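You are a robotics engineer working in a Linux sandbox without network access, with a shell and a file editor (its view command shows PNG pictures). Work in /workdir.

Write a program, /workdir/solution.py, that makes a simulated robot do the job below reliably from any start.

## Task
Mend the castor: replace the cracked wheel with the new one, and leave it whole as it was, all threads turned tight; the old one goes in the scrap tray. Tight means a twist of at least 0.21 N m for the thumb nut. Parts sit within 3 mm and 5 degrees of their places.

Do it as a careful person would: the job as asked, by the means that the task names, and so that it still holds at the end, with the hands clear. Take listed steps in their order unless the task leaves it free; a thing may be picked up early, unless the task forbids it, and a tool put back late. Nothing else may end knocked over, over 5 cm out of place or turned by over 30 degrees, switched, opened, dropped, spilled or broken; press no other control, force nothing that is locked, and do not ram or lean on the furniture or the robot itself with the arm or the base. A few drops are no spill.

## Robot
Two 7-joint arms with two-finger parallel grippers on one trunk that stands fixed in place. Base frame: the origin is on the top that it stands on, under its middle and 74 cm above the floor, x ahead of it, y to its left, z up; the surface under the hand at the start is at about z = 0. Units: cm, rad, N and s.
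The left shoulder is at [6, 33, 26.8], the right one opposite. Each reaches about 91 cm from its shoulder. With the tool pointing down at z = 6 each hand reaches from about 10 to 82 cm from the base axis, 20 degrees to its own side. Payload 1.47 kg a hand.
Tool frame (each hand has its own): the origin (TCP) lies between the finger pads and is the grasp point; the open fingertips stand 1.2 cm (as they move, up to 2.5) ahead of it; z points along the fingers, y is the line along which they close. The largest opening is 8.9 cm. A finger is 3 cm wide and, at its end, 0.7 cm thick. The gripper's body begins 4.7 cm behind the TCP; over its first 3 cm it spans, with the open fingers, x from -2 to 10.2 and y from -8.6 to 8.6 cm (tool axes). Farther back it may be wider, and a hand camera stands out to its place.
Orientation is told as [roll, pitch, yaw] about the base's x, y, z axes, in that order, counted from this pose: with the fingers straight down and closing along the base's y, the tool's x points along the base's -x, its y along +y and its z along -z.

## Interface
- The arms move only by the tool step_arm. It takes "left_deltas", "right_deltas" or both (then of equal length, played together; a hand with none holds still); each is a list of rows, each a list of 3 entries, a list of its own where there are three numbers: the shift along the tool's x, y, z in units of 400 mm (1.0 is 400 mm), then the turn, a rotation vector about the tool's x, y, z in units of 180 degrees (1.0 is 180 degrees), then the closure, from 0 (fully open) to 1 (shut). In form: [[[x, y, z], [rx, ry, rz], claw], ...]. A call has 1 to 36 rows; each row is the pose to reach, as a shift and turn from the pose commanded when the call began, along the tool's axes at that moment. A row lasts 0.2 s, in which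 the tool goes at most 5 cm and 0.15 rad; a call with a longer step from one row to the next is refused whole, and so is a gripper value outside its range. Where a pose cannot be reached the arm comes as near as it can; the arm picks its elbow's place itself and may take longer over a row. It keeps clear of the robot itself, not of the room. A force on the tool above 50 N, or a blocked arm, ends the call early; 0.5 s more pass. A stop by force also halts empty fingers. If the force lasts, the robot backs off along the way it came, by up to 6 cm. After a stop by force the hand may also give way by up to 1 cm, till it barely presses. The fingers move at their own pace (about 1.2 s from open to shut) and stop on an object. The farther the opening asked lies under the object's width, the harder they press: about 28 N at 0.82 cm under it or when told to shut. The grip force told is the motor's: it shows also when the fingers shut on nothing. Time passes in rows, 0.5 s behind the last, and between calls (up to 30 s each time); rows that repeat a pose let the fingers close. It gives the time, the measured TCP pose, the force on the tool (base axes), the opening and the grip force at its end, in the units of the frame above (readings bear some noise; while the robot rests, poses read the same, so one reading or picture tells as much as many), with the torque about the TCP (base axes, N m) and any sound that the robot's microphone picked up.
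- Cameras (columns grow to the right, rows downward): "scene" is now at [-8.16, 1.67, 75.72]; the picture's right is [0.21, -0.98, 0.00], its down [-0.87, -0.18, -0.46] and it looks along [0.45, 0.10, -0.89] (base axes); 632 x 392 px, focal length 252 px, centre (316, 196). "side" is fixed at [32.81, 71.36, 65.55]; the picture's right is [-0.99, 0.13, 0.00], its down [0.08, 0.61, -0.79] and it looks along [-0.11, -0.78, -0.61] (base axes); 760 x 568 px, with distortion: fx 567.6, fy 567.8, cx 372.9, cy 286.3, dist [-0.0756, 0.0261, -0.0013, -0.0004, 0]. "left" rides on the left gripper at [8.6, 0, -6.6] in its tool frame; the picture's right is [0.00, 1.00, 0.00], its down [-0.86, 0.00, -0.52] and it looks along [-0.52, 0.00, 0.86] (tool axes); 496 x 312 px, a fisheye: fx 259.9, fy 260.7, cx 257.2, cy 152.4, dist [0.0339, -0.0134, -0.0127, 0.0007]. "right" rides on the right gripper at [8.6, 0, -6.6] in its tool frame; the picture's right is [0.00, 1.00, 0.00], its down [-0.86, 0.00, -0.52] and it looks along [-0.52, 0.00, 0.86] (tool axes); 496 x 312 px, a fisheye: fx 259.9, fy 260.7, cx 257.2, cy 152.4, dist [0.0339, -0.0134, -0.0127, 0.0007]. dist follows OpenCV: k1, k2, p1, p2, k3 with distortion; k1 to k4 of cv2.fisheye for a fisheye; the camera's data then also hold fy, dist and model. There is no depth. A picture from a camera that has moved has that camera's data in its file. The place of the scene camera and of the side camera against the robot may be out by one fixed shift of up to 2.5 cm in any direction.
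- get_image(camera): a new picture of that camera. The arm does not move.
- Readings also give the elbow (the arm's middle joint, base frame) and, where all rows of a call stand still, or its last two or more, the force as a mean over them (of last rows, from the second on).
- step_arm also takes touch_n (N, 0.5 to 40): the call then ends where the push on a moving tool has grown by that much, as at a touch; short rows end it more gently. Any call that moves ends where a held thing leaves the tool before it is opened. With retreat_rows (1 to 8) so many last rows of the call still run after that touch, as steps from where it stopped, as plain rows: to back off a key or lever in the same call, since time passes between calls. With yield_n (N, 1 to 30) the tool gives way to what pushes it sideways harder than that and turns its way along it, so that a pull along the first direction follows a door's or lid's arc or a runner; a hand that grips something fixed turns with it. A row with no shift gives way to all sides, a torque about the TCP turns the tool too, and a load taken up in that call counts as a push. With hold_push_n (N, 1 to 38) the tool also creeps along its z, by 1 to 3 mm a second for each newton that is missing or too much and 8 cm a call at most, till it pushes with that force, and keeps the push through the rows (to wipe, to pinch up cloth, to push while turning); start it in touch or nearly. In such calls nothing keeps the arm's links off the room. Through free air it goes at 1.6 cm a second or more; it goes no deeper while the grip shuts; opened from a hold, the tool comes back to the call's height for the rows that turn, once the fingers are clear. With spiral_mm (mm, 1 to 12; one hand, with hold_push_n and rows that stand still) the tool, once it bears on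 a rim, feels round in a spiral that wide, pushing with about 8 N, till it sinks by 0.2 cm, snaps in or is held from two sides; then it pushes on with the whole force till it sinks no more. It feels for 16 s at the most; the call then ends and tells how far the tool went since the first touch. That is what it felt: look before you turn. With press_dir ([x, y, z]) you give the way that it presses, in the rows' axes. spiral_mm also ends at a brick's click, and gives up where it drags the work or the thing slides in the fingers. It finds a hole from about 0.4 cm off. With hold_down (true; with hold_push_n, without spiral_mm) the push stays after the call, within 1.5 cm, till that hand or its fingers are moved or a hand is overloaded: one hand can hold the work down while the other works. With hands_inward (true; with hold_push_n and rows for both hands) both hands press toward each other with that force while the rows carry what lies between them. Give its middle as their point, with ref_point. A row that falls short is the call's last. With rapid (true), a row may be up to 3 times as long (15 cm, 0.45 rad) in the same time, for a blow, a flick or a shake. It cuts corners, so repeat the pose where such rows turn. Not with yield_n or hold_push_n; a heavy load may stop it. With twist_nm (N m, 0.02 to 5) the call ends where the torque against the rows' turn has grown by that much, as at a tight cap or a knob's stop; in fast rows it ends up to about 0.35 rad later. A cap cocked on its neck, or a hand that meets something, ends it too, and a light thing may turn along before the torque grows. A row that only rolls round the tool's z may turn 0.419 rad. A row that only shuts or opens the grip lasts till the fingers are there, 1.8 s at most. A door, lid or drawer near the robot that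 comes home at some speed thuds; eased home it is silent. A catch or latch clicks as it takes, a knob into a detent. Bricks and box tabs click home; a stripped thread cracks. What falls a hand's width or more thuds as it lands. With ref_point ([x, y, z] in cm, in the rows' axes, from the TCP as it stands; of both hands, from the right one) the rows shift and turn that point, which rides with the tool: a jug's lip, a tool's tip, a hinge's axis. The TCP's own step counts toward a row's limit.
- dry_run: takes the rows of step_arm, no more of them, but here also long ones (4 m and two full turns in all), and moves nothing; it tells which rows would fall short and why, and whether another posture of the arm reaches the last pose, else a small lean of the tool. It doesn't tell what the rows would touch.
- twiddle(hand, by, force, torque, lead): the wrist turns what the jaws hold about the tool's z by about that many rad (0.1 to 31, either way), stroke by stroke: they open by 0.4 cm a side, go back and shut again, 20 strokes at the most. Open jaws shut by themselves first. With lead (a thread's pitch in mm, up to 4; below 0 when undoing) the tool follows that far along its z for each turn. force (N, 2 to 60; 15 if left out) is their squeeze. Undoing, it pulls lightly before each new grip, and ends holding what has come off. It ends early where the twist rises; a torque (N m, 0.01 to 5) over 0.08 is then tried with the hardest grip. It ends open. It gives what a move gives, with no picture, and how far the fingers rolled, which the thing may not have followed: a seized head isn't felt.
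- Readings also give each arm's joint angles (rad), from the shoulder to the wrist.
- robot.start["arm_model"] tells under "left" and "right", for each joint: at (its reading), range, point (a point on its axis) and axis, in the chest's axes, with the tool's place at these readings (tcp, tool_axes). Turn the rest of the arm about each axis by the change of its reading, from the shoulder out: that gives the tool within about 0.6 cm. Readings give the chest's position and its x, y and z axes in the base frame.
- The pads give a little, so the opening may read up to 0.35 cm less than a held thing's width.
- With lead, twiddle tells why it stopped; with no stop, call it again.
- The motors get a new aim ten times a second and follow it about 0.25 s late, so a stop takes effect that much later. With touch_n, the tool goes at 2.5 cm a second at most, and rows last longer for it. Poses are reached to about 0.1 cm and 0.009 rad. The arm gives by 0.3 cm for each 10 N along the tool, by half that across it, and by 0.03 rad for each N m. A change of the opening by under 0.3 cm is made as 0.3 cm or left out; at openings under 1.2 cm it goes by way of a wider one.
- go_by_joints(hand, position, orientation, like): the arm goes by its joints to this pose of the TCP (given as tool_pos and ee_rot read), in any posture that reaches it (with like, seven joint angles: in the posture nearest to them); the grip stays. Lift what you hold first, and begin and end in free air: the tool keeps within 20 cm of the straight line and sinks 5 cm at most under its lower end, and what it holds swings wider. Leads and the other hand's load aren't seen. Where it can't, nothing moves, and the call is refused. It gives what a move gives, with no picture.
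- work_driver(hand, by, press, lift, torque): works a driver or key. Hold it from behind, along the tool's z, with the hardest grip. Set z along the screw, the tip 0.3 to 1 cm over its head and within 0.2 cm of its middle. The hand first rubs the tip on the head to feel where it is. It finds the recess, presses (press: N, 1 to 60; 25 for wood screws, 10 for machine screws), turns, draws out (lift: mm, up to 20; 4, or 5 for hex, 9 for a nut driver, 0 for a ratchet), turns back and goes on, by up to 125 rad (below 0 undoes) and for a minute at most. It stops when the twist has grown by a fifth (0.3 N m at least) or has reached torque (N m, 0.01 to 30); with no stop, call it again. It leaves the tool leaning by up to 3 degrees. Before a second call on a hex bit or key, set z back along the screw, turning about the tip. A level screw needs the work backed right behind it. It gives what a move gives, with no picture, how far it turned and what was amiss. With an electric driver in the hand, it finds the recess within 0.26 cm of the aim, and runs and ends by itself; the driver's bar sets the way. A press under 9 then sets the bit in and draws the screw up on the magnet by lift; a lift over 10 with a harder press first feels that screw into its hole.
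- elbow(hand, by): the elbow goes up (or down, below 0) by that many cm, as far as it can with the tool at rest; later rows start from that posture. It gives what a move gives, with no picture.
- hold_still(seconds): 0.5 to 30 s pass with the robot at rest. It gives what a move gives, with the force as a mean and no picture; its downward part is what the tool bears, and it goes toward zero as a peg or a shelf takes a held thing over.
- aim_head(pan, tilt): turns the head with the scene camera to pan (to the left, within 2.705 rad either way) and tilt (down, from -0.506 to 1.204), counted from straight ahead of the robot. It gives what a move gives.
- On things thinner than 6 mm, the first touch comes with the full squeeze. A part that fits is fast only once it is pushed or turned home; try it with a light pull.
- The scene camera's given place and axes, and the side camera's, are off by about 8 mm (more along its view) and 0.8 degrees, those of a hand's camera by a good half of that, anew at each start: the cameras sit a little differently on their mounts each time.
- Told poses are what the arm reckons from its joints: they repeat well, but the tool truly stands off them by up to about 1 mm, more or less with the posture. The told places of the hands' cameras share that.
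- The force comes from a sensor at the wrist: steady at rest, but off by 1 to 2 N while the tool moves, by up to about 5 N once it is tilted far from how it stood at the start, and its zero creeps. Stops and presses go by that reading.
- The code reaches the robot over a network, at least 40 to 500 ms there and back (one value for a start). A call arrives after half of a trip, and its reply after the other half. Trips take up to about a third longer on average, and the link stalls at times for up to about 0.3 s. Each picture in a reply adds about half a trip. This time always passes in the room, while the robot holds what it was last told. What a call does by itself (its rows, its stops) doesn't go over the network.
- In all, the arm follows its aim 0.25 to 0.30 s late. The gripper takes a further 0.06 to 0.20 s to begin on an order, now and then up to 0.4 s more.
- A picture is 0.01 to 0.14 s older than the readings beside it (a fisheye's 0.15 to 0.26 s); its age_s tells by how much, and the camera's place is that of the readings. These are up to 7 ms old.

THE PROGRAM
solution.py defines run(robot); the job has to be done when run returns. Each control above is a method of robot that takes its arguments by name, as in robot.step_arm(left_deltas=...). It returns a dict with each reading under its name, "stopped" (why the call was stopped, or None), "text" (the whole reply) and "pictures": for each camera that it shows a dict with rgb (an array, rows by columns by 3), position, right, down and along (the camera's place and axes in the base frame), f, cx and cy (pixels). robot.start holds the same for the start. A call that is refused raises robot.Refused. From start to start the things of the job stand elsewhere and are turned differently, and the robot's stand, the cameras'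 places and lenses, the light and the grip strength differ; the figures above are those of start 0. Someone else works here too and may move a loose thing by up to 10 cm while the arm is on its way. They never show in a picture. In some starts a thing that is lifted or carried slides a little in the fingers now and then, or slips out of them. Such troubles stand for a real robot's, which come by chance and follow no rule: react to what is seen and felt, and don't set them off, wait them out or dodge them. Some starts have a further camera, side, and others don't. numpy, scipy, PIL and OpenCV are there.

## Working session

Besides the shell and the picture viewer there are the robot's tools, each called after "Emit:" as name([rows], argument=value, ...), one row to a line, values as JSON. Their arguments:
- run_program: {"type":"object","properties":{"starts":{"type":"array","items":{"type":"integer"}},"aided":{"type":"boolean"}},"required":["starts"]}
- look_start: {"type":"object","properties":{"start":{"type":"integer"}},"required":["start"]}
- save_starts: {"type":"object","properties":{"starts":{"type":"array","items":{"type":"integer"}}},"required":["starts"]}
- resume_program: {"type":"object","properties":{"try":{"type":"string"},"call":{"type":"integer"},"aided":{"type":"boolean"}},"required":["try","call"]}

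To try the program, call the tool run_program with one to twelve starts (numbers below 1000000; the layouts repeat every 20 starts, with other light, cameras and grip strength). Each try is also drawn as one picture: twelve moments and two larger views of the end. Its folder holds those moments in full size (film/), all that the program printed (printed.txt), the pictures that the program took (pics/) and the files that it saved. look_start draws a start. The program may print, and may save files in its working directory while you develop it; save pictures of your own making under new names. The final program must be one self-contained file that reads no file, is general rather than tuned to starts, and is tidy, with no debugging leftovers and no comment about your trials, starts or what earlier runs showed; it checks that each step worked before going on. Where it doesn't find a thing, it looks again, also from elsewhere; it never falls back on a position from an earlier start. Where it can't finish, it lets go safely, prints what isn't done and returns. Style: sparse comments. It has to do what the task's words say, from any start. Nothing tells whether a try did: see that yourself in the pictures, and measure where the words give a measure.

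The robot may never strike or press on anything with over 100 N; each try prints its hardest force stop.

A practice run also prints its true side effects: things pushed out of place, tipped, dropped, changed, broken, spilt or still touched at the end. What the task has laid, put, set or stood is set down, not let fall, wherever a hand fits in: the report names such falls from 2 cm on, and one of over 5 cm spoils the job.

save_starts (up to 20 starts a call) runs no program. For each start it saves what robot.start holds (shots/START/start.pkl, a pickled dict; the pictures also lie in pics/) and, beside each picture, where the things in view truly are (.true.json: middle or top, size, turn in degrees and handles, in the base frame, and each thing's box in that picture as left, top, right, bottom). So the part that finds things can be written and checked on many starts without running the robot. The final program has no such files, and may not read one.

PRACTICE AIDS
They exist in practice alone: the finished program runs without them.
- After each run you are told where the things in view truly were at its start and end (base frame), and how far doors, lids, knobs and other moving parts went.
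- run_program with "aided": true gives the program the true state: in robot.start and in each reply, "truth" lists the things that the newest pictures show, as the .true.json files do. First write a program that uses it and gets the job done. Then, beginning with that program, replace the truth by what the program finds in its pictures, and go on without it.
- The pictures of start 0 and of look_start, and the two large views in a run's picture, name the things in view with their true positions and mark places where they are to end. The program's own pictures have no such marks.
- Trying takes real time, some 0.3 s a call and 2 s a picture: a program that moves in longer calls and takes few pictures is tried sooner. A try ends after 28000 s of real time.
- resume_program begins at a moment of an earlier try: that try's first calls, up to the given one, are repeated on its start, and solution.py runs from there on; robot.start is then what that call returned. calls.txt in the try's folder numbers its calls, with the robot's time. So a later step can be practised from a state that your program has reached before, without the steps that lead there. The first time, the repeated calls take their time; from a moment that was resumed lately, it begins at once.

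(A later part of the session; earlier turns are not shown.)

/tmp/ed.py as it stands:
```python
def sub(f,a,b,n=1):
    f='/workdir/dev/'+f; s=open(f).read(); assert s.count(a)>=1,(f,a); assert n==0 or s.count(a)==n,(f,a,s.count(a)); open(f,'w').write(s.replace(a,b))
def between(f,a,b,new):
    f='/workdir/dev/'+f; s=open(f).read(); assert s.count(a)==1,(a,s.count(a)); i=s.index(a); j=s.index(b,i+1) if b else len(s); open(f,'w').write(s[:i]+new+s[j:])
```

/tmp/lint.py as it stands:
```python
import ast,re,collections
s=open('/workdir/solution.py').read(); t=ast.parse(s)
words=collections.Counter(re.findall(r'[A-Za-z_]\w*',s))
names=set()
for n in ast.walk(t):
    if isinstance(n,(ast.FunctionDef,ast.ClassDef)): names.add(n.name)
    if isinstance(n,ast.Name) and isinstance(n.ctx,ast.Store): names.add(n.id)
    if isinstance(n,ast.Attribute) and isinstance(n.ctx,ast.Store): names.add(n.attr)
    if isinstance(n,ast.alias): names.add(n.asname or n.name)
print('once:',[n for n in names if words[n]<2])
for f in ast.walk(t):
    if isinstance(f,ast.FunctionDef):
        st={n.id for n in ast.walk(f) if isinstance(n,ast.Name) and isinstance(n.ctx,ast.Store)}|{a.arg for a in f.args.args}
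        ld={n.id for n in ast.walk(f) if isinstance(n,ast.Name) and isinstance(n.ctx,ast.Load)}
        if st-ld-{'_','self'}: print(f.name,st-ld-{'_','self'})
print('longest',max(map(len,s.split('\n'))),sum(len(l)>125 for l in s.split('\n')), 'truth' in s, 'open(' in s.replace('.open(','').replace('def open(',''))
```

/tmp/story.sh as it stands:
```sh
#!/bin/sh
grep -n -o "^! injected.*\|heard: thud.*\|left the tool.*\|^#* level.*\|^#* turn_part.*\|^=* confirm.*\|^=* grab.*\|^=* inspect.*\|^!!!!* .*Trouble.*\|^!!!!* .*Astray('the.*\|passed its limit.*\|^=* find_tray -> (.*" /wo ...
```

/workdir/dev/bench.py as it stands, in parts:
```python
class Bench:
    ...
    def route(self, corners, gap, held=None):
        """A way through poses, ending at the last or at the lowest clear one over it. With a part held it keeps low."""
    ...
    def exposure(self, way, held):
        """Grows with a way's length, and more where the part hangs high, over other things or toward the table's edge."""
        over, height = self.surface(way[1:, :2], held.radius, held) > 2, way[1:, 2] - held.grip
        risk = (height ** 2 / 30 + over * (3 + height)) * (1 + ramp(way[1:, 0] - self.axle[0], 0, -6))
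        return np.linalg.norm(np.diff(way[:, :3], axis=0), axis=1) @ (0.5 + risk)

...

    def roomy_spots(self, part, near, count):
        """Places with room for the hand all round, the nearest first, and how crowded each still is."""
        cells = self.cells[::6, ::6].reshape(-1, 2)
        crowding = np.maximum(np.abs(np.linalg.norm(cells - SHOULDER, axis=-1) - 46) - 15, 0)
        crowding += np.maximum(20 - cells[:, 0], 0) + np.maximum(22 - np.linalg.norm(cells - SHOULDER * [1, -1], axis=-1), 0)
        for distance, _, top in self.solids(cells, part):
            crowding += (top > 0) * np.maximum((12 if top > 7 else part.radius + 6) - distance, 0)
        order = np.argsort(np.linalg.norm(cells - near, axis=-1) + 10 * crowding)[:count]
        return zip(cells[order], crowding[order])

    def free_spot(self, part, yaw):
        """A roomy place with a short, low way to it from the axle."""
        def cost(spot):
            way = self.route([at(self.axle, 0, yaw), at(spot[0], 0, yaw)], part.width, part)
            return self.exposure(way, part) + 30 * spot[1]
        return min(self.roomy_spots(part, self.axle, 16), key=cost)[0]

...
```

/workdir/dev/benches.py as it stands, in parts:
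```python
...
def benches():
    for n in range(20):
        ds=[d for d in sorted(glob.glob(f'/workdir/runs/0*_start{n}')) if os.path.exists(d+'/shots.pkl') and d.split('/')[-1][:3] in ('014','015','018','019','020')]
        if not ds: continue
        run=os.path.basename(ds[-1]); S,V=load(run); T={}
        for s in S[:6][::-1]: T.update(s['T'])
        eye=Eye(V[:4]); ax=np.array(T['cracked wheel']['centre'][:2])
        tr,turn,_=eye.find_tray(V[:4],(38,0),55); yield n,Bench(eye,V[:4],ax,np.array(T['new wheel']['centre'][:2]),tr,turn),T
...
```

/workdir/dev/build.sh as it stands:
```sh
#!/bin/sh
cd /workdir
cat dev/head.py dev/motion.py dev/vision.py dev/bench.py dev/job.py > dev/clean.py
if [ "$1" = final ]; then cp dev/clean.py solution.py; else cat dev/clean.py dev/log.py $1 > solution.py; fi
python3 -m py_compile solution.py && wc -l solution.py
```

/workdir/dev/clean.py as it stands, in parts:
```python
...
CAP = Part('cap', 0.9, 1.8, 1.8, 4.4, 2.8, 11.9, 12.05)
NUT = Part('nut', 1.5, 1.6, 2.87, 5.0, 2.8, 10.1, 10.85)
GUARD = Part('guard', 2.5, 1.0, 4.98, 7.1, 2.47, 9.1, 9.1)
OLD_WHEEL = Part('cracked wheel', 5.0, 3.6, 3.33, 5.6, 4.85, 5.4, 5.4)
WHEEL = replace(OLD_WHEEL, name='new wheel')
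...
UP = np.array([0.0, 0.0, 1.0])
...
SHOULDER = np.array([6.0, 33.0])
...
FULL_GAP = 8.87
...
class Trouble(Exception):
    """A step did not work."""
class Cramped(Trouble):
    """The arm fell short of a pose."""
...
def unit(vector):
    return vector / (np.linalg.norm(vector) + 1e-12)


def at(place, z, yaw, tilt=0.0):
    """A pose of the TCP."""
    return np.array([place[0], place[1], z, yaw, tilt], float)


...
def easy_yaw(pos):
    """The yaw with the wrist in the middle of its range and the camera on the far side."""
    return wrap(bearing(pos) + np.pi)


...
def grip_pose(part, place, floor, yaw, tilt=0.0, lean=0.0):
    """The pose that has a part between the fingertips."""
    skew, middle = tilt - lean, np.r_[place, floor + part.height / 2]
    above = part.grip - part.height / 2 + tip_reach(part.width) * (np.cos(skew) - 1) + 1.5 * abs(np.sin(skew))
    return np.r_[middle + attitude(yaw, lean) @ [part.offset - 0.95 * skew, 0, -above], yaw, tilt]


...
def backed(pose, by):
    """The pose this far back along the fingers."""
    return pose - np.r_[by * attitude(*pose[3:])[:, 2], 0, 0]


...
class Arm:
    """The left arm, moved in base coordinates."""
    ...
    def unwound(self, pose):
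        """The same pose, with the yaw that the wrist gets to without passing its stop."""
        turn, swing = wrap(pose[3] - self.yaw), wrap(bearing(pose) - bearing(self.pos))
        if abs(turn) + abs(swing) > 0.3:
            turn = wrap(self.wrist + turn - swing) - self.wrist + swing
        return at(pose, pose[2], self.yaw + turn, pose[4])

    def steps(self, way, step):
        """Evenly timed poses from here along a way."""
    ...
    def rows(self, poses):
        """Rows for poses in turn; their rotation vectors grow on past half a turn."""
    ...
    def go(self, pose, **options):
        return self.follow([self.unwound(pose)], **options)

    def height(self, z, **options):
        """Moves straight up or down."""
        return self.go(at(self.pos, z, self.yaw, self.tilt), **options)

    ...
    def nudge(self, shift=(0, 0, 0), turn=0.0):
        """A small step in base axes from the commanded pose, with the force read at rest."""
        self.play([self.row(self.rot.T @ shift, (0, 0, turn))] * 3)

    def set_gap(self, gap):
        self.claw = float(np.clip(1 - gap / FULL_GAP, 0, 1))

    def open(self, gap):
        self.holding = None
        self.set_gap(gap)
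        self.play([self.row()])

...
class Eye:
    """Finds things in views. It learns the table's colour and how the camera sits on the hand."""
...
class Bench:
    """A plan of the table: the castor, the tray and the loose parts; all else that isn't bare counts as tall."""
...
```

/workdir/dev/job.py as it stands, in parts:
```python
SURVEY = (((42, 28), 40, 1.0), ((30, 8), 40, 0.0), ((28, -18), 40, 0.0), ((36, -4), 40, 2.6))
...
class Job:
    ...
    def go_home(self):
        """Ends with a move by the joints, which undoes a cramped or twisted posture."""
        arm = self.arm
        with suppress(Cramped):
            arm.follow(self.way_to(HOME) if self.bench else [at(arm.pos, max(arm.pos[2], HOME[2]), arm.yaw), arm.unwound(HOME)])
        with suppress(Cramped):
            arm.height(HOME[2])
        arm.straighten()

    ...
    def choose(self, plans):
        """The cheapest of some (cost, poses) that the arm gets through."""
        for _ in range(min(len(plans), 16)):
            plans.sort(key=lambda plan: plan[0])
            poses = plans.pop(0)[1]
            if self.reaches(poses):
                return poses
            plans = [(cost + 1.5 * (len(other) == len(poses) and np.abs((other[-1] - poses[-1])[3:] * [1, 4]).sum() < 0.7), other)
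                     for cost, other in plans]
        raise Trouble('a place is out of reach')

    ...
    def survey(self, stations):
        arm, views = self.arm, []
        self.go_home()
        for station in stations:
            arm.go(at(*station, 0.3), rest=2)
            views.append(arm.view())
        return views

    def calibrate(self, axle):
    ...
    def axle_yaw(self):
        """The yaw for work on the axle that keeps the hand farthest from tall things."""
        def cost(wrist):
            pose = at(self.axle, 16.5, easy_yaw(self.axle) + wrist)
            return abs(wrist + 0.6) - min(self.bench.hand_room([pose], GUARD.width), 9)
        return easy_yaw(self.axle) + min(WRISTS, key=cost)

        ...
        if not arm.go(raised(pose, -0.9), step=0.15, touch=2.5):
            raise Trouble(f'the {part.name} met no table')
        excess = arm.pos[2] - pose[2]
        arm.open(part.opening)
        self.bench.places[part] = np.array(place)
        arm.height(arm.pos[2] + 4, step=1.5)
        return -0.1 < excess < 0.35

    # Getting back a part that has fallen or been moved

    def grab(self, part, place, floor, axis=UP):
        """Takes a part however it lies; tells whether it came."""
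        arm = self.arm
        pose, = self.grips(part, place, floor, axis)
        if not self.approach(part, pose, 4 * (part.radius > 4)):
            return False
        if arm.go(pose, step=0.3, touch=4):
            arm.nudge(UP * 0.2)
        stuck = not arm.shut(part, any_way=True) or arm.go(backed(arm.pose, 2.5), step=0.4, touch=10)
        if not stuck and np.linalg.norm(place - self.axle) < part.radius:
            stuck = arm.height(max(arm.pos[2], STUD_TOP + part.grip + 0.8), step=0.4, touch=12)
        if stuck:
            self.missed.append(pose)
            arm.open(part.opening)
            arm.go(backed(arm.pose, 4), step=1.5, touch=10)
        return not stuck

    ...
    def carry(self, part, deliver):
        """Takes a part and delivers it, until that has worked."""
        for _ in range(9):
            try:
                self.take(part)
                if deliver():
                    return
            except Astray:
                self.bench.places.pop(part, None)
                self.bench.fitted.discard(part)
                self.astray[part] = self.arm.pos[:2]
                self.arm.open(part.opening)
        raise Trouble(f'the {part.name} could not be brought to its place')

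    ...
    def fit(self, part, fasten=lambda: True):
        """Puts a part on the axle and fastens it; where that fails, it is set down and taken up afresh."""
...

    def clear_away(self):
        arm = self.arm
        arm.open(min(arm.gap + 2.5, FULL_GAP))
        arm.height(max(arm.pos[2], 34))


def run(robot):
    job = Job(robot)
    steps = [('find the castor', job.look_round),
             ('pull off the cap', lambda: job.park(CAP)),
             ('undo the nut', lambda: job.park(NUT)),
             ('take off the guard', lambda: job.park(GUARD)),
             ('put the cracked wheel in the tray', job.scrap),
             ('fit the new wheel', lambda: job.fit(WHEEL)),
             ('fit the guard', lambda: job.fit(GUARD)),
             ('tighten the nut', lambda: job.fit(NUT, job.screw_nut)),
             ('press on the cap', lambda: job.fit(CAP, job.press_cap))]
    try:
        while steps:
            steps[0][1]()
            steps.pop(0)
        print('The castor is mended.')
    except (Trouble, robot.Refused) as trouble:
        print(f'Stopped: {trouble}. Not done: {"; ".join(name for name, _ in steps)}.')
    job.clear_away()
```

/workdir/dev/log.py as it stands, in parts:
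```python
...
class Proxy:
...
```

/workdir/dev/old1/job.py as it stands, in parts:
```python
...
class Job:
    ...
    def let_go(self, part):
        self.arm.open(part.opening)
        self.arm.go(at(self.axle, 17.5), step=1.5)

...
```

View /workdir/runs/040_start81/film.png

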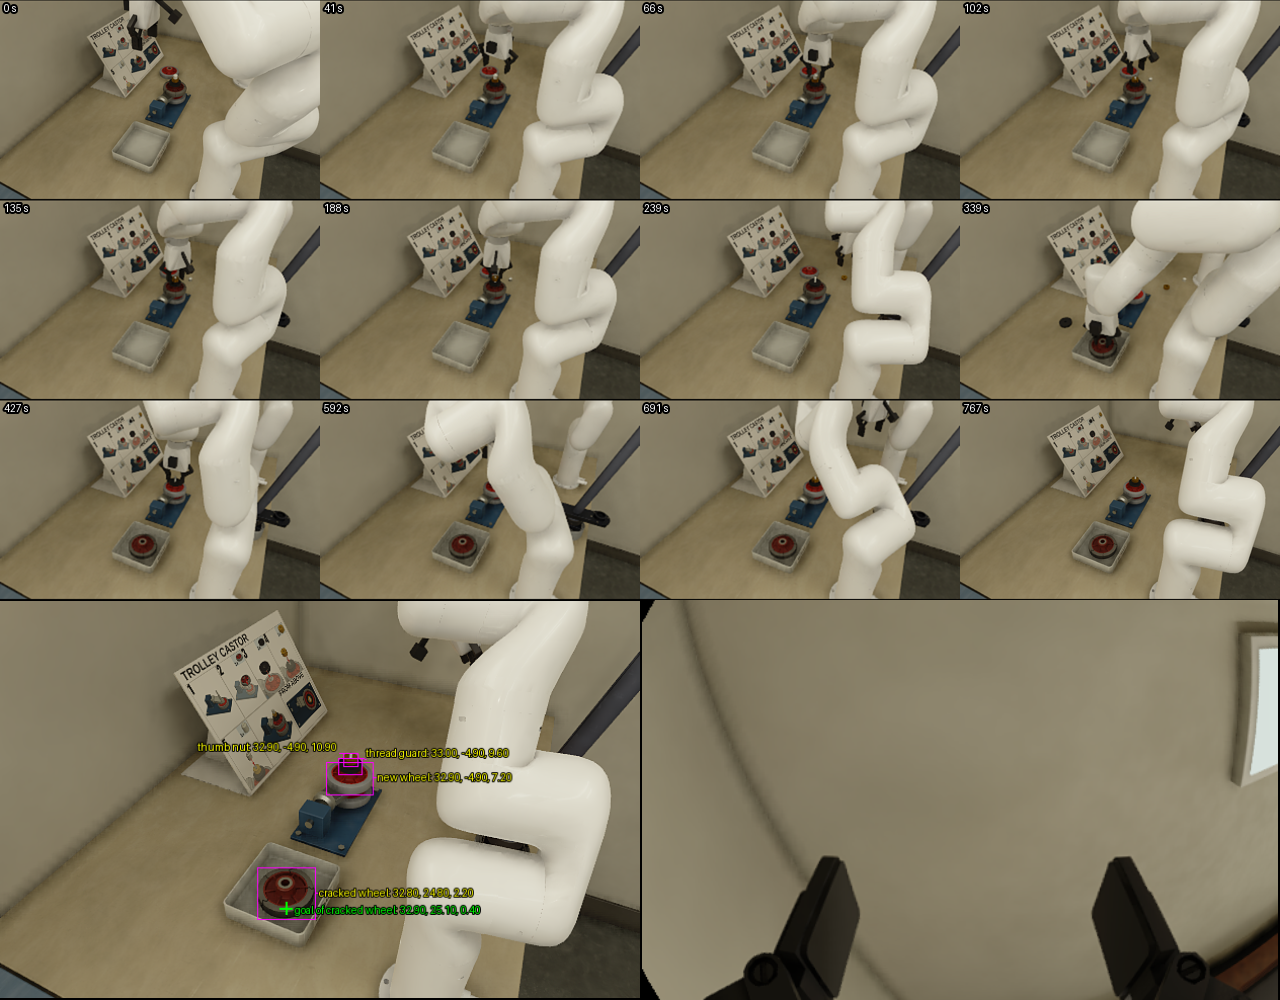

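```bash
cd /workdir; ls dev; cat /tmp/ed.py; ls -t dev/ex*.py | head -3 | xargs tail -n 60; grep -n "^\s*\[37[0-9]\]" runs/040_start81/log.txt | cut -c1-250; grep -n "\[448\]" runs/040_start81/log.txt; grep -n "\[44[34]\]" runs/040_start81/log.txt
```

```text
base.py
bench.py
benches.py
build.sh
cam.py
clean.py
col1.py
drops.py
ev.sh
ex1.py
ex10.py
ex11.py
ex12.py
ex13.py
ex14.py
ex15.py
ex16.py
ex17.py
ex19.py
ex2.py
ex20.py
ex3.py
ex4.py
ex5.py
ex6.py
ex7.py
ex8.py
ex9.py
head.py
held.py
job.py
log.py
mont.py
motion.py
moved.py
off.py
old1
old2
old3
old4
vision.py
def sub(f,a,b,n=1):
    f='/workdir/dev/'+f; s=open(f).read(); assert s.count(a)>=1,(f,a); assert n==0 or s.count(a)==n,(f,a,s.count(a)); open(f,'w').write(s.replace(a,b))
def between(f,a,b,new):
    f='/workdir/dev/'+f; s=open(f).read(); assert s.count(a)==1,(a,s.count(a)); i=s.index(a); j=s.index(b,i+1) if b else len(s); open(f,'w').write(s[:i]+new+s[j:])
==> dev/ex20.py <==


_job_run = run
def run(robot):
    """Makes the first fastening of the nut and of the cap fail, to practise taking them off again."""
    screw, press = Job.screw_nut, Job.press_cap
    seen = set()
    def screw_nut(self):
        if NUT in seen: return screw(self)
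        seen.add(NUT); NOTE('! injected nut failure')
        if int(self.axle[1] * 100) % 2: screw(self)
        return False
    def press_cap(self):
        if CAP in seen: return press(self)
        seen.add(CAP); NOTE('! injected cap failure')
        if int(self.axle[0] * 100) % 2: press(self)
        return False
    Job.screw_nut, Job.press_cap = screw_nut, press_cap
    _job_run(robot)

==> dev/ex19.py <==


_job_run = run
def run(robot):
    """Lets the guard and each wheel go once, on the high part of its way, and then goes on with the job."""
    todo = {OLD_WHEEL, WHEEL, GUARD}
    plain = Job.travel
    def travel(self, goal, rest=2):
        arm = self.arm; part = arm.holding
        if part in todo:
            todo.discard(part)
            rng = np.random.default_rng(int(1e4 * self.axle.sum()) % 9973 + len(todo))
            way = self.bench.carrying_routes(arm.pose, arm.unwound(goal), part)[0]
            way = arm.steps(way, 1.0)
            high = np.flatnonzero((way[:, 2] - part.grip > 6) & (np.linalg.norm(way[:, :2] - self.axle, axis=1) > 1 + 5.5 * (part is not GUARD)))
            if not len(high): return plain(self, goal, rest)
            k = int(rng.choice(high)); arm.follow(way[:k + 1])
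            arm.holding = None; arm.set_gap(part.opening)
            arm.go(at(way[min(k + 2, len(way) - 1)], arm.pos[2], arm.yaw), step=0.7, rest=6)
            NOTE('! injected', part.name, (way[k, :3] - np.r_[self.axle, part.grip]).round(1))
            raise Astray('let go')
        plain(self, goal, rest)
    Job.travel = travel
    _job_run(robot)

==> dev/ex17.py <==


def run(robot):
    robot = Proxy(robot); arm = Arm(robot); arm.set_gap(FULL_GAP)
    def show(tag):
        r = robot.get_image(camera='left')
        t = [t for t in r['truth'] if t['name'] == 'cracked wheel']
        print(tag, arm.pose.round(2), arm.gap, arm.force, t and (t[0]['centre'], t[0]['tilt']))
    c = np.array([28.4, 17.4]); out = -np.array([np.cos(np.radians(81)), np.sin(np.radians(81))])
    yaw = np.arctan2(out[1], out[0]) + np.pi
    pose = at(c + 4.4 * out, 2.3, yaw)
    arm.go(raised(pose, 10)); show('over')
    print(arm.go(pose, step=0.3, touch=4)); show('down')
    arm.shut(); show('shut')
    for z in (4, 7, 12):
        arm.height(z, step=0.5, rest=2); show('up')
    arm.go(at(arm.pos[:2] + [3, 10], 14, arm.yaw), rest=2); show('moved')
599:  [370] t=659 n=11 p=[19.07, -28.04, 7.96] r=[-0.002, -0.55, -2.787] F=[0.0, -0.3, 0.0] Mz=-0.02 gap=4.37 j7=1.592 j3=0.834 j5=-0.096 ez=42.02  
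601:  [371] t=664 n=19 p=[16.29, -29.14, 3.21] r=[-0.002, -0.55, -2.787] F=[0.0, 0.0, 0.1] Mz=-0.01 gap=4.37 j7=1.604 j3=0.784 j5=-0.113 ez=39.79 {'touch_n': 4} 
602:  [372] t=665 n=1 p=[16.27, -29.13, 3.19] r=[-0.002, -0.55, -2.787] F=[0.1, 0.0, 0.1] Mz=-0.01 gap=1.76 j7=1.604 j3=0.784 j5=-0.113 ez=39.79  
603:  [373] t=667 n=7 p=[17.53, -28.62, 5.35] r=[-0.002, -0.55, -2.787] F=[-0.3, 0.0, 0.1] Mz=0.01 gap=1.76 j7=1.593 j3=0.799 j5=-0.096 ez=40.99 {'touch_n': 10} 
606:  [374] dry every row is in reach
607:  [375] dry every row is in reach
608:  [376] t=669 n=4 p=[25.06, -22.31, 4.67] r=[0.009, -0.549, -2.81] F=[0.1, 0.7, 0.5] Mz=0.03 gap=0.0 j7=1.442 j3=0.834 j5=-0.108 ez=42.1  stopped in row 4 (left hand): the held thing left the tool; the commanded pose is now the measured one
613:  [377] t=671 n=1 p=[25.09, -22.29, 4.69] r=[0.007, -0.549, -2.812] F=[0.0, 0.1, 0.1] Mz=0.0 gap=4.43 j7=1.44 j3=0.834 j5=-0.108 ez=42.1  
618:  [378] dry every row is in reach
619:  [379] t=674 n=14 p=[25.05, -22.3, 21.97] r=[-0.002, 0.002, -2.017] F=[0.2, 0.1, -0.3] Mz=0.01 gap=8.88 j7=2.532 j3=0.604 j5=-0.272 ez=51.1  
713:  [448] t=764 n=19 p=[15.32, -28.38, 4.76] r=[0.005, -0.552, -2.623] F=[-0.1, -0.2, 0.3] Mz=-0.02 gap=4.41 j7=1.18 j3=-0.14 j5=0.885 ez=46.1 {'touch_n': 4} left hand out of reach, approached as far as the arm can: row 14 (row 14: the arm would meet the robot's body; short by 0.4 cm and 0.0 rad)
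705:  [443] dry left hand would fall short: row 7, 8, 9, 10, 11, 12, 13, 14, 15, 16, 17, 18, 19, 20, 21, 22, 23, 24, 25, 26, 27, 28, 29, 30, 31, 32, 33, 34,
706:  [444] dry left hand would fall short: row 6, 7, 8, 9, 10, 11, 12, 13, 14, 15, 16, 17, 18, 19, 20, 21, 22, 23, 24 (row 6: the arm would meet the other 
```

```bash
cd /workdir; mkdir -p dev/old5; cp dev/{head,motion,vision,bench,job}.py dev/old5/; cat > /tmp/e1.py <<'E'
import sys; sys.path.insert(0,'/tmp')
from ed import *
sub('job.py','''        for _ in range(min(len(plans), 16)):''','''        for _ in range(min(len(plans), 40)):''')
sub('job.py','''        raise Trouble('a place is out of reach')''','''        raise Cramped('a place is out of reach')''')
sub('job.py','''        if arm.go(pose, step=0.3, touch=4):
            arm.nudge(UP * 0.2)
        stuck = not arm.shut''','''        with suppress(Cramped):
            if arm.go(pose, step=0.3, touch=4):
                arm.nudge(UP * 0.2)
        stuck = not arm.shut''')
between('job.py','''            except Astray:
                self.bench.places.pop''','''        raise Trouble(f'the {part.name} could not be brought''','''            except (Astray, Cramped) as trouble:
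                print(f'Looking for the {part.name} again: {trouble}.')
                self.astray[part] = self.bench.places.pop(part, self.arm.pos[:2])
                self.bench.fitted.discard(part)
                self.let_go(part.opening)
''')
sub('job.py','''    # Getting back a part that has fallen or been moved
''','''    def let_go(self, gap):
        """Opens the fingers, once what they hold has been lowered onto whatever is below."""
        arm = self.arm
        if arm.holding:
            with suppress(Trouble):
                arm.height(0.0, step=0.2, touch=3)
        arm.open(gap)

    # Getting back a part that has fallen or been moved
''')
between('job.py','''    def clear_away(self):''','''

def run(robot):''','''    def clear_away(self):
        arm = self.arm
        self.let_go(min(arm.gap + 2.5, FULL_GAP))
        try:
            arm.go(backed(arm.pose, 5))
            arm.height(max(arm.pos[2], 34))
        except Cramped:
            self.go_home()
''')
sub('job.py','''    job.clear_away()''','''    try:
        job.clear_away()
    except (Trouble, robot.Refused) as trouble:
        print(f'The hand may not be clear: {trouble}.')''')
E
python3 /tmp/e1.py; diff dev/old5/job.py dev/job.py
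cat > dev/ex21.py <<'E'


def run(robot):
    """Goes on from a state where only the cap is missing."""
    robot = Proxy(robot)
    job = Job(robot)
    axle, tray = np.array([32.9, -4.9]), np.array([32.9, 25.1])
    views = job.survey(SURVEY); job.eye = Eye(views); job.calibrate(axle)
    job.bench = Bench(job.eye, views, job.axle, tray, tray, 0.0)
    job.bench.fitted, job.bench.places = {WHEEL, GUARD, NUT}, {OLD_WHEEL: tray}
    job.yaw = job.axle_yaw()
    job.astray[CAP] = np.array([25.0, -22.3])
    try:
        job.fit(CAP, job.press_cap); print('done')
    except Trouble as t: print('stopped', t)
    job.clear_away()
E
dev/build.sh dev/ex21.py
```

```text
63c63
<         for _ in range(min(len(plans), 16)):
---
>         for _ in range(min(len(plans), 40)):
70c70
<         raise Trouble('a place is out of reach')
---
>         raise Cramped('a place is out of reach')
254a255,262
>     def let_go(self, gap):
>         """Opens the fingers, once what they hold has been lowered onto whatever is below."""
>         arm = self.arm
>         if arm.holding:
>             with suppress(Trouble):
>                 arm.height(0.0, step=0.2, touch=3)
>         arm.open(gap)
> 
263,264c271,273
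<         if arm.go(pose, step=0.3, touch=4):
<             arm.nudge(UP * 0.2)
---
>         with suppress(Cramped):
>             if arm.go(pose, step=0.3, touch=4):
>                 arm.nudge(UP * 0.2)
494,495c503,505
<             except Astray:
<                 self.bench.places.pop(part, None)
---
>             except (Astray, Cramped) as trouble:
>                 print(f'Looking for the {part.name} again: {trouble}.')
>                 self.astray[part] = self.bench.places.pop(part, self.arm.pos[:2])
497,498c507
<                 self.astray[part] = self.arm.pos[:2]
<                 self.arm.open(part.opening)
---
>                 self.let_go(part.opening)
615,616c624,629
<         arm.open(min(arm.gap + 2.5, FULL_GAP))
<         arm.height(max(arm.pos[2], 34))
---
>         self.let_go(min(arm.gap + 2.5, FULL_GAP))
>         try:
>             arm.go(backed(arm.pose, 5))
>             arm.height(max(arm.pos[2], 34))
>         except Cramped:
>             self.go_home()
637c650,653
<     job.clear_away()
---
>     try:
>         job.clear_away()
>     except (Trouble, robot.Refused) as trouble:
>         print(f'The hand may not be clear: {trouble}.')
1461 solution.py
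```

```bash
cd /workdir; cat > /tmp/e2.py <<'E'
import sys; sys.path.insert(0,'/tmp')
from ed import *
sub('job.py','''                self.astray[part] = self.bench.places.pop(part, self.arm.pos[:2])
                self.bench.fitted.discard(part)
''','''                self.bench.places.pop(part, None)
                self.bench.fitted.discard(part)
                self.astray[part] = self.arm.pos[:2]
''')
E
python3 /tmp/e2.py; dev/build.sh dev/ex21.py; sed -n 446,452p runs/040_start81/calls.txt
```

```text
1462 solution.py
446 756.2 s step_arm
447 760.1 s step_arm
448 763.6 s step_arm
449 765.1 s step_arm
450 767.4 s step_arm
```

Emit:
resume_program(try="040_start81", call=438)

```text
start 81: the program ran to its end; ended at 1234 s after 760 calls; force stops 0; side effects: none; picture: runs/041_start81/film.png
truly, at the start (base frame, cm): new wheel middle [42.8, -23.0, 1.8], turned -162.0 degrees; thread guard middle [32.9, -4.9, 9.6], turned -90.0 degrees; thumb nut middle [32.9, -4.9, 10.9], turned -90.0 degrees; axle cap middle [32.9, -4.9, 12.8], turned -90.0 degrees; cracked wheel middle [32.9, -4.9, 7.2], turned -90.0 degrees; castor scrap top [32.9, 25.1, 0.4], turned -90.0 degrees; scrap tray middle [32.9, 25.1, 2.0], turned -90.0 degrees; leaflet middle [62.4, -17.5, 13.3], turned -90.0 degrees
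truly, at the end (base frame, cm): new wheel middle [32.9, -4.9, 7.2], turned -159.0 degrees; thread guard middle [33.0, -4.9, 9.6], turned -125.0 degrees; thumb nut middle [32.9, -4.9, 10.9], turned -19.0 degrees; axle cap middle [14.2, -29.0, 0.9], turned -65.0 degrees; cracked wheel middle [32.8, 24.8, 2.2], turned -87.0 degrees; castor scrap top [32.9, 25.1, 0.4], turned -90.0 degrees
Looking for the cap again: a place is out of reach.
Looking for the cap again: a place is out of reach.
Looking for the cap again: a place is out of reach.
Looking for the cap again: a place is out of reach.
Looking for the cap again: a place is out of reach.
Looking for the cap again: a place is out of reach.
Looking for the cap again: a place is out of reach.
Looking for the cap again: a place is out of reach.
Looking for the cap again: a place is out of reach.
stopped the cap could not be brought to its place
```

```bash
cd /workdir; /tmp/story.sh 041_start81 | head; grep -n "grips cap" runs/041_start81/log.txt | head -3; n=$(grep -n "# grips cap" runs/041_start81/log.txt | head -1 | cut -d: -f1); sed -n "$((n-12)),$((n+45))p" runs/041_start81/log.txt | cut -c1-220
```

```text
81:confirm -> ([ 14.09 -28.51],0.30,[0. 0. 1.])
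104:grab -> False
150:confirm -> ([ 13.93 -28.47],0.60,[0. 0. 1.])
251:confirm -> ([ 13.98 -28.49],0.60,[0. 0. 1.])
352:confirm -> ([ 13.94 -28.5 ],0.60,[0. 0. 1.])
453:confirm -> ([ 13.94 -28.41],0.90,[0. 0. 1.])
554:confirm -> ([ 13.93 -28.42],0.90,[0. 0. 1.])
655:confirm -> ([ 13.92 -28.43],0.90,[0. 0. 1.])
756:confirm -> ([ 13.96 -28.49],0.60,[0. 0. 1.])
857:confirm -> ([ 13.94 -28.47],0.60,[0. 0. 1.])
88:####### grips cap [ 14.09 -28.51] 0.30 [0. 0. 1.]
157:####### grips cap [ 13.93 -28.47] 0.60 [0. 0. 1.]
258:####### grips cap [ 13.98 -28.49] 0.60 [0. 0. 1.]
  [59] t=825 n=14 p=[21.7, -19.35, 11.02] r=[-0.002, 0.002, -0.501] F=[0.2, 0.2, -0.3] Mz=0.0 gap=8.88 j7=-2.26 j3=0.309 j5=-0.154 ez=51.79  
  [60] pic 19 
======= views_round -> (view,view,view,view,view,view)
####### sweep (view,view,view,view,view,view) cap [ 14.   -28.55] 2.50 0.12 [-2.4 -2.1 -1.8 -1.5 -1.2 -0.9 -0.6 -0.3  0.   0.3  0.6  0.9  1.2  1.5  1.8  2.1  2.4] ()
======= sweep -> ([ 14.09 -28.51],0.30,0.92)
====== confirm -> ([ 14.09 -28.51],0.30,[0. 0. 1.])
===== locate -> ([ 14.09 -28.51],0.30,[0. 0. 1.])
##### recover_small cap [ 14.09 -28.51] 0.30
###### tilting_place cap [ 14.09 -28.51] -0.36
  [61] dry every row is in reach
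====== tilting_place -> [ 25. -22.]
###### grab cap [ 14.09 -28.51] 0.30
####### grips cap [ 14.09 -28.51] 0.30 [0. 0. 1.]
  [62] dry left hand would fall short: row 8, 9, 10, 11, 12, 13, 14, 15, 16, 17, 18, 19, 20, 21, 22, 23 (row 8: the arm would meet the other arm; short
  [63] dry left hand would fall short: row 17, 18, 19, 20, 21, 22, 23, 24, 25, 26, 27, 28, 29, 30, 31, 32, 33, 34, 35, 36 (row 17: the arm would meet t
  [64] dry left hand would fall short: row 7, 8, 9, 10, 11, 12, 13, 14, 15 (row 7: the arm would meet the other arm; short by 2.5 cm and 0.087 rad; no 
  [65] dry left hand would fall short: row 19, 20, 21, 22, 23, 24, 25, 26, 27, 28, 29, 30, 31, 32, 33, 34, 35, 36 (row 19: the arm would meet the other
  [66] dry left hand would fall short: row 32, 33, 34, 35, 36 (row 32: the arm would meet the other arm; short by 2.2 cm and 0.035 rad; no clear postur
  [67] dry every row is in reach
======= grips -> ([ 14.55 -28.25   3.51   3.67  -0.55])
####### approach cap [ 14.55 -28.25   3.51   3.67  -0.55] 0
  [68] t=834 n=28 p=[21.67, -19.37, 11.03] r=[0.0, 0.002, 2.47] F=[0.3, 0.0, -0.2] Mz=0.01 gap=4.41 j7=0.581 j3=-0.086 j5=0.04 ez=51.88  
  [69] t=838 n=16 p=[17.06, -26.87, 8.18] r=[0.004, -0.552, -2.621] F=[0.0, -0.2, 0.2] Mz=-0.02 gap=4.41 j7=1.246 j3=0.003 j5=0.745 ez=48.21  
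======= approach -> True
  [70] t=842 n=19 p=[15.19, -27.87, 4.66] r=[0.004, -0.552, -2.621] F=[0.4, -0.2, 0.3] Mz=-0.03 gap=4.41 j7=1.23 j3=0.033 j5=0.771 ez=46.5 {'touch_n': 4} left hand out of reach, approached as far as the arm can: row 16 (
  [71] t=844 n=1 p=[15.18, -27.87, 4.64] r=[0.004, -0.552, -2.621] F=[0.4, -0.2, 0.2] Mz=-0.03 gap=0.0 j7=1.23 j3=0.033 j5=0.771 ez=46.5  
  [72] t=845 n=1 p=[15.18, -27.87, 4.64] r=[0.004, -0.552, -2.621] F=[0.4, -0.4, 0.2] Mz=-0.05 gap=4.43 j7=1.23 j3=0.033 j5=0.771 ez=46.5  
  [73] t=848 n=3 p=[16.97, -26.82, 8.09] r=[-0.007, -0.55, -2.616] F=[0.2, -0.1, 0.3] Mz=-0.02 gap=4.43 j7=1.255 j3=0.012 j5=0.735 ez=48.1 {'touch_n': 10} 
====== grab -> False
===== recover_small -> False
##### locate cap ()
###### views_round [ 25.  -22.3] 22
  [74] dry every row is in reach
  [75] t=851 n=11 p=[24.96, -22.31, 22.04] r=[0.003, -0.003, -2.019] F=[0.2, 0.0, -0.2] Mz=0.0 gap=8.88 j7=2.271 j3=-0.346 j5=0.145 ez=51.7  
  [76] pic 20 
  [77] dry every row is in reach
  [78] t=854 n=14 p=[24.99, -22.3, 21.99] r=[-0.002, 0.003, 2.695] F=[0.3, 0.3, -0.2] Mz=0.0 gap=8.88 j7=0.759 j3=-0.138 j5=0.054 ez=51.8  
  [79] pic 21 
  [80] dry every row is in reach
  [81] t=858 n=14 p=[25.0, -22.28, 21.92] r=[0.002, 0.0, 1.107] F=[0.2, 0.2, -0.1] Mz=0.0 gap=8.88 j7=-0.764 j3=0.12 j5=-0.049 ez=51.79  
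  [82] pic 22 
  [83] dry every row is in reach
  [84] t=862 n=14 p=[25.0, -22.3, 22.06] r=[0.0, -0.002, -0.456] F=[0.1, 0.1, -0.1] Mz=0.0 gap=8.88 j7=-2.269 j3=0.323 j5=-0.138 ez=51.7  
  [85] pic 23 
====== views_round -> (view,view,view,view)
###### sweep (view,view,view,view) cap [ 25.  -22.3] 32 0.25 (0.00,2.20,7.50,10.10,12.05) () None
====== sweep -> ([ 14.   -28.55],0.00,0.91)
###### confirm cap [ 14.   -28.55] 0.00 ()
####### views_round [ 14.   -28.55] 11.00
  [86] dry left hand would fall short: row 5 (row 5: the arm would meet the other arm; short by 3.5 cm and 0.052 rad; no clear posture reaches the last
  [87] dry left hand would fall short: row 6, 7, 8, 9, 10, 11, 12 (row 6: the arm would meet the other arm; short by 0.4 cm and 0.035 rad; no clear pos
  [88] dry left hand would fall short: row 15, 16, 17, 18, 19, 20, 21, 22, 23 (row 15: the arm would meet the other arm; short by 0.4 cm and 0.087 rad;
  [89] dry left hand would fall short: row 31, 32, 33, 34, 35 (row 31: the arm would meet the other arm; short by 0.4 cm and 0.14 rad; no clear posture
  [90] dry every row is in reach
  [91] t=866 n=7 p=[17.91, -23.97, 30.23] r=[0.002, 0.002, -0.586] F=[0.2, 0.3, 0.0] Mz=-0.01 gap=8.88 j7=-2.272 j3=0.4 j5=-0.152 ez=51.9  
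  [92] pic 24 
  [93] dry left hand would fall short: row 3, 4, 5, 6, 7, 8, 9, 10, 11, 12, 13 (row 3: the arm would meet the other arm; short by 0.0 cm and 0.105 rad;
  [94] dry left hand would fall short: row 3, 4, 5, 6, 7, 8, 9, 10, 11, 12, 13, 14, 15, 16, 17, 18, 19, 20, 21, 22, 23, 24 (row 3: the arm would meet t
```

```bash
cd /workdir; cat dev/benches.py | head -60; cat > dev/ex22.py <<'E'


def run(robot):
    """How near the right foot the fingertips get, by dry runs."""
    robot = Proxy(robot); arm = Arm(robot)
    foot = np.array([6.0, -33.0]); out = unit(np.array([14.2, -29.0]) - foot)
    ang = np.arctan2(out[1], out[0])
    for gap in (4.4, 2.8):
        arm.set_gap(gap)
        arm.go(at((26, -20), 20, easy_yaw((26, -20))))
        for name, yaw, tilts in (('cam out', ang + np.pi, (-0.3, -0.55, -0.7)), ('cam in', ang, (0.72, 0.95, 1.15))):
            for tilt in tilts:
                res = []
                for d in (12, 11, 10, 9.5, 9, 8.5, 8):
                    pose = grip_pose(CAP, foot + d * out, 0.0, yaw, tilt)
                    up = at((26, -20), 20, pose[3])
                    way = [arm.unwound(p) for p in (up, backed(pose, 9), pose)]
                    poses = arm.steps(way, 4.0); poses = poses[np.linspace(0, len(poses) - 1, min(len(poses), 30)).astype(int)]
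                    poses = np.vstack([poses[:-1], np.linspace(poses[-2], poses[-1], 5)[1:]])
                    t = robot.dry_run(left_deltas=arm.rows(poses))['text']
                    res.append('ok' if t.startswith('every') else t[t.index('(') + 1:][:75].replace('the arm would meet', ''))
                    if res[-1] != 'ok': break
                print(gap, name, tilt, len(res) - 1, 'of (12, 11, 10, 9.5, 9, 8.5, 8)', res[-1], len(poses))
E
dev/build.sh dev/ex22.py
```

```text
exec(open('/workdir/dev/off.py').read()); exec(open('/workdir/dev/job.py').read())
import os
def benches():
    for n in range(20):
        ds=[d for d in sorted(glob.glob(f'/workdir/runs/0*_start{n}')) if os.path.exists(d+'/shots.pkl') and d.split('/')[-1][:3] in ('014','015','018','019','020')]
        if not ds: continue
        run=os.path.basename(ds[-1]); S,V=load(run); T={}
        for s in S[:6][::-1]: T.update(s['T'])
        eye=Eye(V[:4]); ax=np.array(T['cracked wheel']['centre'][:2])
        tr,turn,_=eye.find_tray(V[:4],(38,0),55); yield n,Bench(eye,V[:4],ax,np.array(T['new wheel']['centre'][:2]),tr,turn),T
def draw(b,marks=()):
    im=np.dstack([np.clip(b.surface(b.cells)*9+40*(b.surface(b.cells)>0),0,255).astype(np.uint8)]*3)
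    for p,c in marks: cv2.circle(im,tuple(int(v) for v in ((np.array(p[:2])-b.cells[0,0])/0.5)[::-1]),2,c,-1)
    return im[::-1,::-1][60:220,:260].copy()
1469 solution.py
```

Emit:
resume_program(try="040_start81", call=438)

```text
start 81: the program ran to its end; ended at 756 s after 58 calls; force stops 0; side effects: none; picture: runs/042_start81/film.png
truly, at the start (base frame, cm): new wheel middle [42.8, -23.0, 1.8], turned -162.0 degrees; thread guard middle [32.9, -4.9, 9.6], turned -90.0 degrees; thumb nut middle [32.9, -4.9, 10.9], turned -90.0 degrees; axle cap middle [32.9, -4.9, 12.8], turned -90.0 degrees; cracked wheel middle [32.9, -4.9, 7.2], turned -90.0 degrees; castor scrap top [32.9, 25.1, 0.4], turned -90.0 degrees; scrap tray middle [32.9, 25.1, 2.0], turned -90.0 degrees; leaflet middle [62.4, -17.5, 13.3], turned -90.0 degrees
truly, at the end (base frame, cm): new wheel middle [32.9, -4.9, 7.2], turned -159.0 degrees; thread guard middle [33.0, -4.9, 9.6], turned -125.0 degrees; thumb nut middle [32.9, -4.9, 10.9], turned -19.0 degrees; axle cap middle [14.2, -29.0, 0.9], turned -65.0 degrees; cracked wheel middle [32.8, 24.8, 2.2], turned -87.0 degrees; castor scrap top [32.9, 25.1, 0.4], turned -90.0 degrees; leaflet middle [62.4, -17.5, 13.3], turned -90.0 degrees
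4.4 cam out -0.3 3 of (12, 11, 10, 9.5, 9, 8.5, 8) row 22:  the robot's body; short by 0.5 cm and 0.0 rad; n 22
4.4 cam out -0.55 4 of (12, 11, 10, 9.5, 9, 8.5, 8) row 21:  the robot's body; short by 1.2 cm and 0.0 rad; n 22
4.4 cam out -0.7 4 of (12, 11, 10, 9.5, 9, 8.5, 8) row 22:  the robot's body; short by 0.9 cm and 0.0 rad; n 23
4.4 cam in 0.72 4 of (12, 11, 10, 9.5, 9, 8.5, 8) row 21:  the robot's body; short by 0.7 cm and 0.0 rad; n 22
4.4 cam in 0.95 4 of (12, 11, 10, 9.5, 9, 8.5, 8) row 23:  the robot's body; short by 0.4 cm and 0.0 rad; n 24
4.4 cam in 1.15 4 of (12, 11, 10, 9.5, 9, 8.5, 8) row 25:  the robot's body; short by 0.9 cm and 0.0 rad; n 25
2.8 cam out -0.3 3 of (12, 11, 10, 9.5, 9, 8.5, 8) row 22:  the robot's body; short by 0.5 cm and 0.0 rad; n 22
2.8 cam out -0.55 4 of (12, 11, 10, 9.5, 9, 8.5, 8) row 20:  the robot's body; short by 0.6 cm and 0.0 rad; n 22
2.8 cam out -0.7 4 of (12, 11, 10, 9.5, 9, 8.5, 8) row 22:  the robot's body; short by 1.2 cm and 0.0 rad; n 23
2.8 cam in 0.72 4 of (12, 11, 10, 9.5, 9, 8.5, 8) row 21:  the robot's body; short by 1.1 cm and 0.0 rad; n 22
2.8 cam in 0.95 3 of (12, 11, 10, 9.5, 9, 8.5, 8) row 24:  the robot's body; short by 1.0 cm and 0.0 rad; n 24
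2.8 cam in 1.15 3 of (12, 11, 10, 9.5, 9, 8.5, 8) row 25:  the robot's body; short by 0.6 cm and 0.0 rad; n 25
```

```bash
cd /workdir; cat > /tmp/spots.py <<'E'
exec(open('/workdir/dev/benches.py').read())
import inspect, textwrap
src=open('/workdir/dev/bench.py').read()
i=src.index('    def roomy_spots'); j=src.index('    def free_spot')
base=textwrap.dedent(src[i:j])
for n,b,T in benches():
    line=f'{n:2d} axle {b.axle} '
    for R in (22,28):
        g=dict(globals()); exec(base.replace('22 - np',f'{R} - np'),g); Bench.roomy_spots=g['roomy_spots']
        saved=dict(b.places),set(b.fitted); yaw=easy_yaw(b.axle)-0.6
        out=[]
        for p in (CAP,NUT,GUARD):
            s=b.free_spot(p,yaw); b.fitted.discard(p)
            e=b.exposure(b.route([at(b.axle,0,yaw),at(s,0,yaw)],p.width,p),p); b.places[p]=s
            out.append(f'({s[0]:.0f},{s[1]:.0f}) e{e:.0f} f{np.linalg.norm(s-[6,-33]):.0f}')
        b.places,b.fitted=saved
        line+=f' | R{R} '+'  '.join(out)
    print(line)
E
python3 /tmp/spots.py
```

```text
 0 axle [32.9 -4.9]  | R22 (19,5) e276 f40  (61,11) e657 f70  (52,17) e551 f68 | R28 (19,5) e276 f40  (61,11) e657 f70  (52,17) e551 f68
 1 axle [32.9 -4.9]  | R22 (31,-22) e197 f27  (52,20) e291 f70  (58,29) e332 f81 | R28 (31,-22) e197 f27  (55,23) e283 f74  (58,35) e356 f86
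 2 axle [27.9 -4.9]  | R22 (52,26) e266 f75  (46,20) e297 f66  (55,35) e338 f84 | R28 (52,26) e266 f75  (46,20) e297 f66  (55,35) e338 f84
 3 axle [32.9 -4.9]  | R22 (31,-22) e197 f27  (55,14) e273 f68  (61,23) e312 f78 | R28 (31,-22) e197 f27  (55,14) e273 f68  (61,23) e312 f78
 4 axle [32.9 10.1]  | R22 (34,-10) e179 f36  (25,-10) e246 f30  (19,-1) e360 f35 | R28 (34,-10) e179 f36  (25,-10) e246 f30  (19,-1) e360 f35
 5 axle [27.9 -4.9]  | R22 (28,-22) e183 f25  (46,20) e297 f66  (55,32) e334 f81 | R28 (46,20) e278 f66  (52,29) e309 f77  (28,-22) e228 f25
 6 axle [32.9  5.1]  | R22 (22,-16) e205 f23  (49,20) e250 f68  (55,29) e291 f79 | R28 (49,20) e217 f68  (25,-10) e256 f30  (55,29) e291 f79
 7 axle [27.9  5.1]  | R22 (25,-22) e175 f22  (28,-13) e189 f30  (49,38) e984 f83 | R28 (28,-13) e183 f30  (43,38) e392 f80  (31,-22) e243 f27
 8 axle [32.9 -4.9]  | R22 (19,5) e276 f40  (19,-16) e291 f21  (52,35) e1116 f82 | R28 (19,5) e276 f40  (40,41) e483 f81  (52,35) e1116 f82
 9 axle [32.9 -4.9]  | R22 (52,14) e256 f66  (61,20) e269 f76  (58,32) e351 f83 | R28 (52,14) e256 f66  (61,20) e269 f76  (61,32) e347 f85
10 axle [27.9  5.1]  | R22 (25,-22) e182 f22  (19,-13) e248 f24  (46,38) e377 f81 | R28 (31,-22) e262 f27  (46,38) e339 f81  (52,47) e377 f92
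11 axle [27.9 -9.9]  | R22 (49,11) e229 f62  (55,17) e273 f70  (55,29) e336 f79 | R28 (49,11) e229 f62  (55,17) e273 f70  (55,29) e336 f79
12 axle [22.9 -4.9]  | R22 (49,17) e228 f66  (40,11) e254 f56  (52,26) e300 f75 | R28 (49,17) e228 f66  (40,11) e254 f56  (52,26) e300 f75
13 axle [32.9 -4.9]  | R22 (25,-22) e223 f22  (52,17) e274 f68  (58,26) e314 f79 | R28 (52,17) e256 f68  (58,26) e292 f79  (58,38) e360 f88
14 axle [32.9  5.1]  | R22 (31,-22) e171 f27  (31,-13) e204 f32  (19,-4) e366 f32 | R28 (31,-22) e171 f27  (31,-13) e204 f32  (19,-4) e366 f32
15 axle [27.9  0.1]  | R22 (28,-19) e183 f26  (19,-16) e257 f21  (46,38) e492 f81 | R28 (31,-19) e187 f29  (49,38) e363 f83  (22,-16) e284 f23
16 axle [27.9  0.1]  | R22 (22,-16) e219 f23  (46,26) e295 f71  (52,35) e334 f82 | R28 (46,26) e276 f71  (52,35) e313 f82  (31,-16) e221 f30
17 axle [32.9  0.1]  | R22 (37,-16) e174 f35  (22,-13) e279 f26  (55,29) e336 f79 | R28 (37,-16) e174 f35  (55,29) e301 f79  (61,38) e354 f90
18 axle [27.9 -9.9]  | R22 (43,20) e319 f65  (46,29) e403 f74  (37,38) e614 f77 | R28 (43,20) e319 f65  (46,29) e403 f74  (37,38) e614 f77
```

```bash
cd /workdir; cat > /tmp/e3.py <<'E'
import sys; sys.path.insert(0,'/tmp')
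from ed import *
sub('bench.py','np.maximum(22 - np.linalg.norm(cells - SHOULDER * [1, -1]','np.maximum(27 - np.linalg.norm(cells - SHOULDER * [1, -1]')
sub('job.py','''                    return
            except (Astray, Cramped) as trouble:
                print(f'Looking for the {part.name} again: {trouble}.')
''','''                    return
                print(f'Trying again: the {part.name} did not go on.')
            except (Astray, Cramped) as trouble:
                print(f'Trying again: {trouble}.')
''')
E
python3 /tmp/e3.py; dev/build.sh; python3 /tmp/lint.py
```

```text
1447 solution.py
once: ['__getattr__']
find_pose {'score'}
longest 350 17 True True
```

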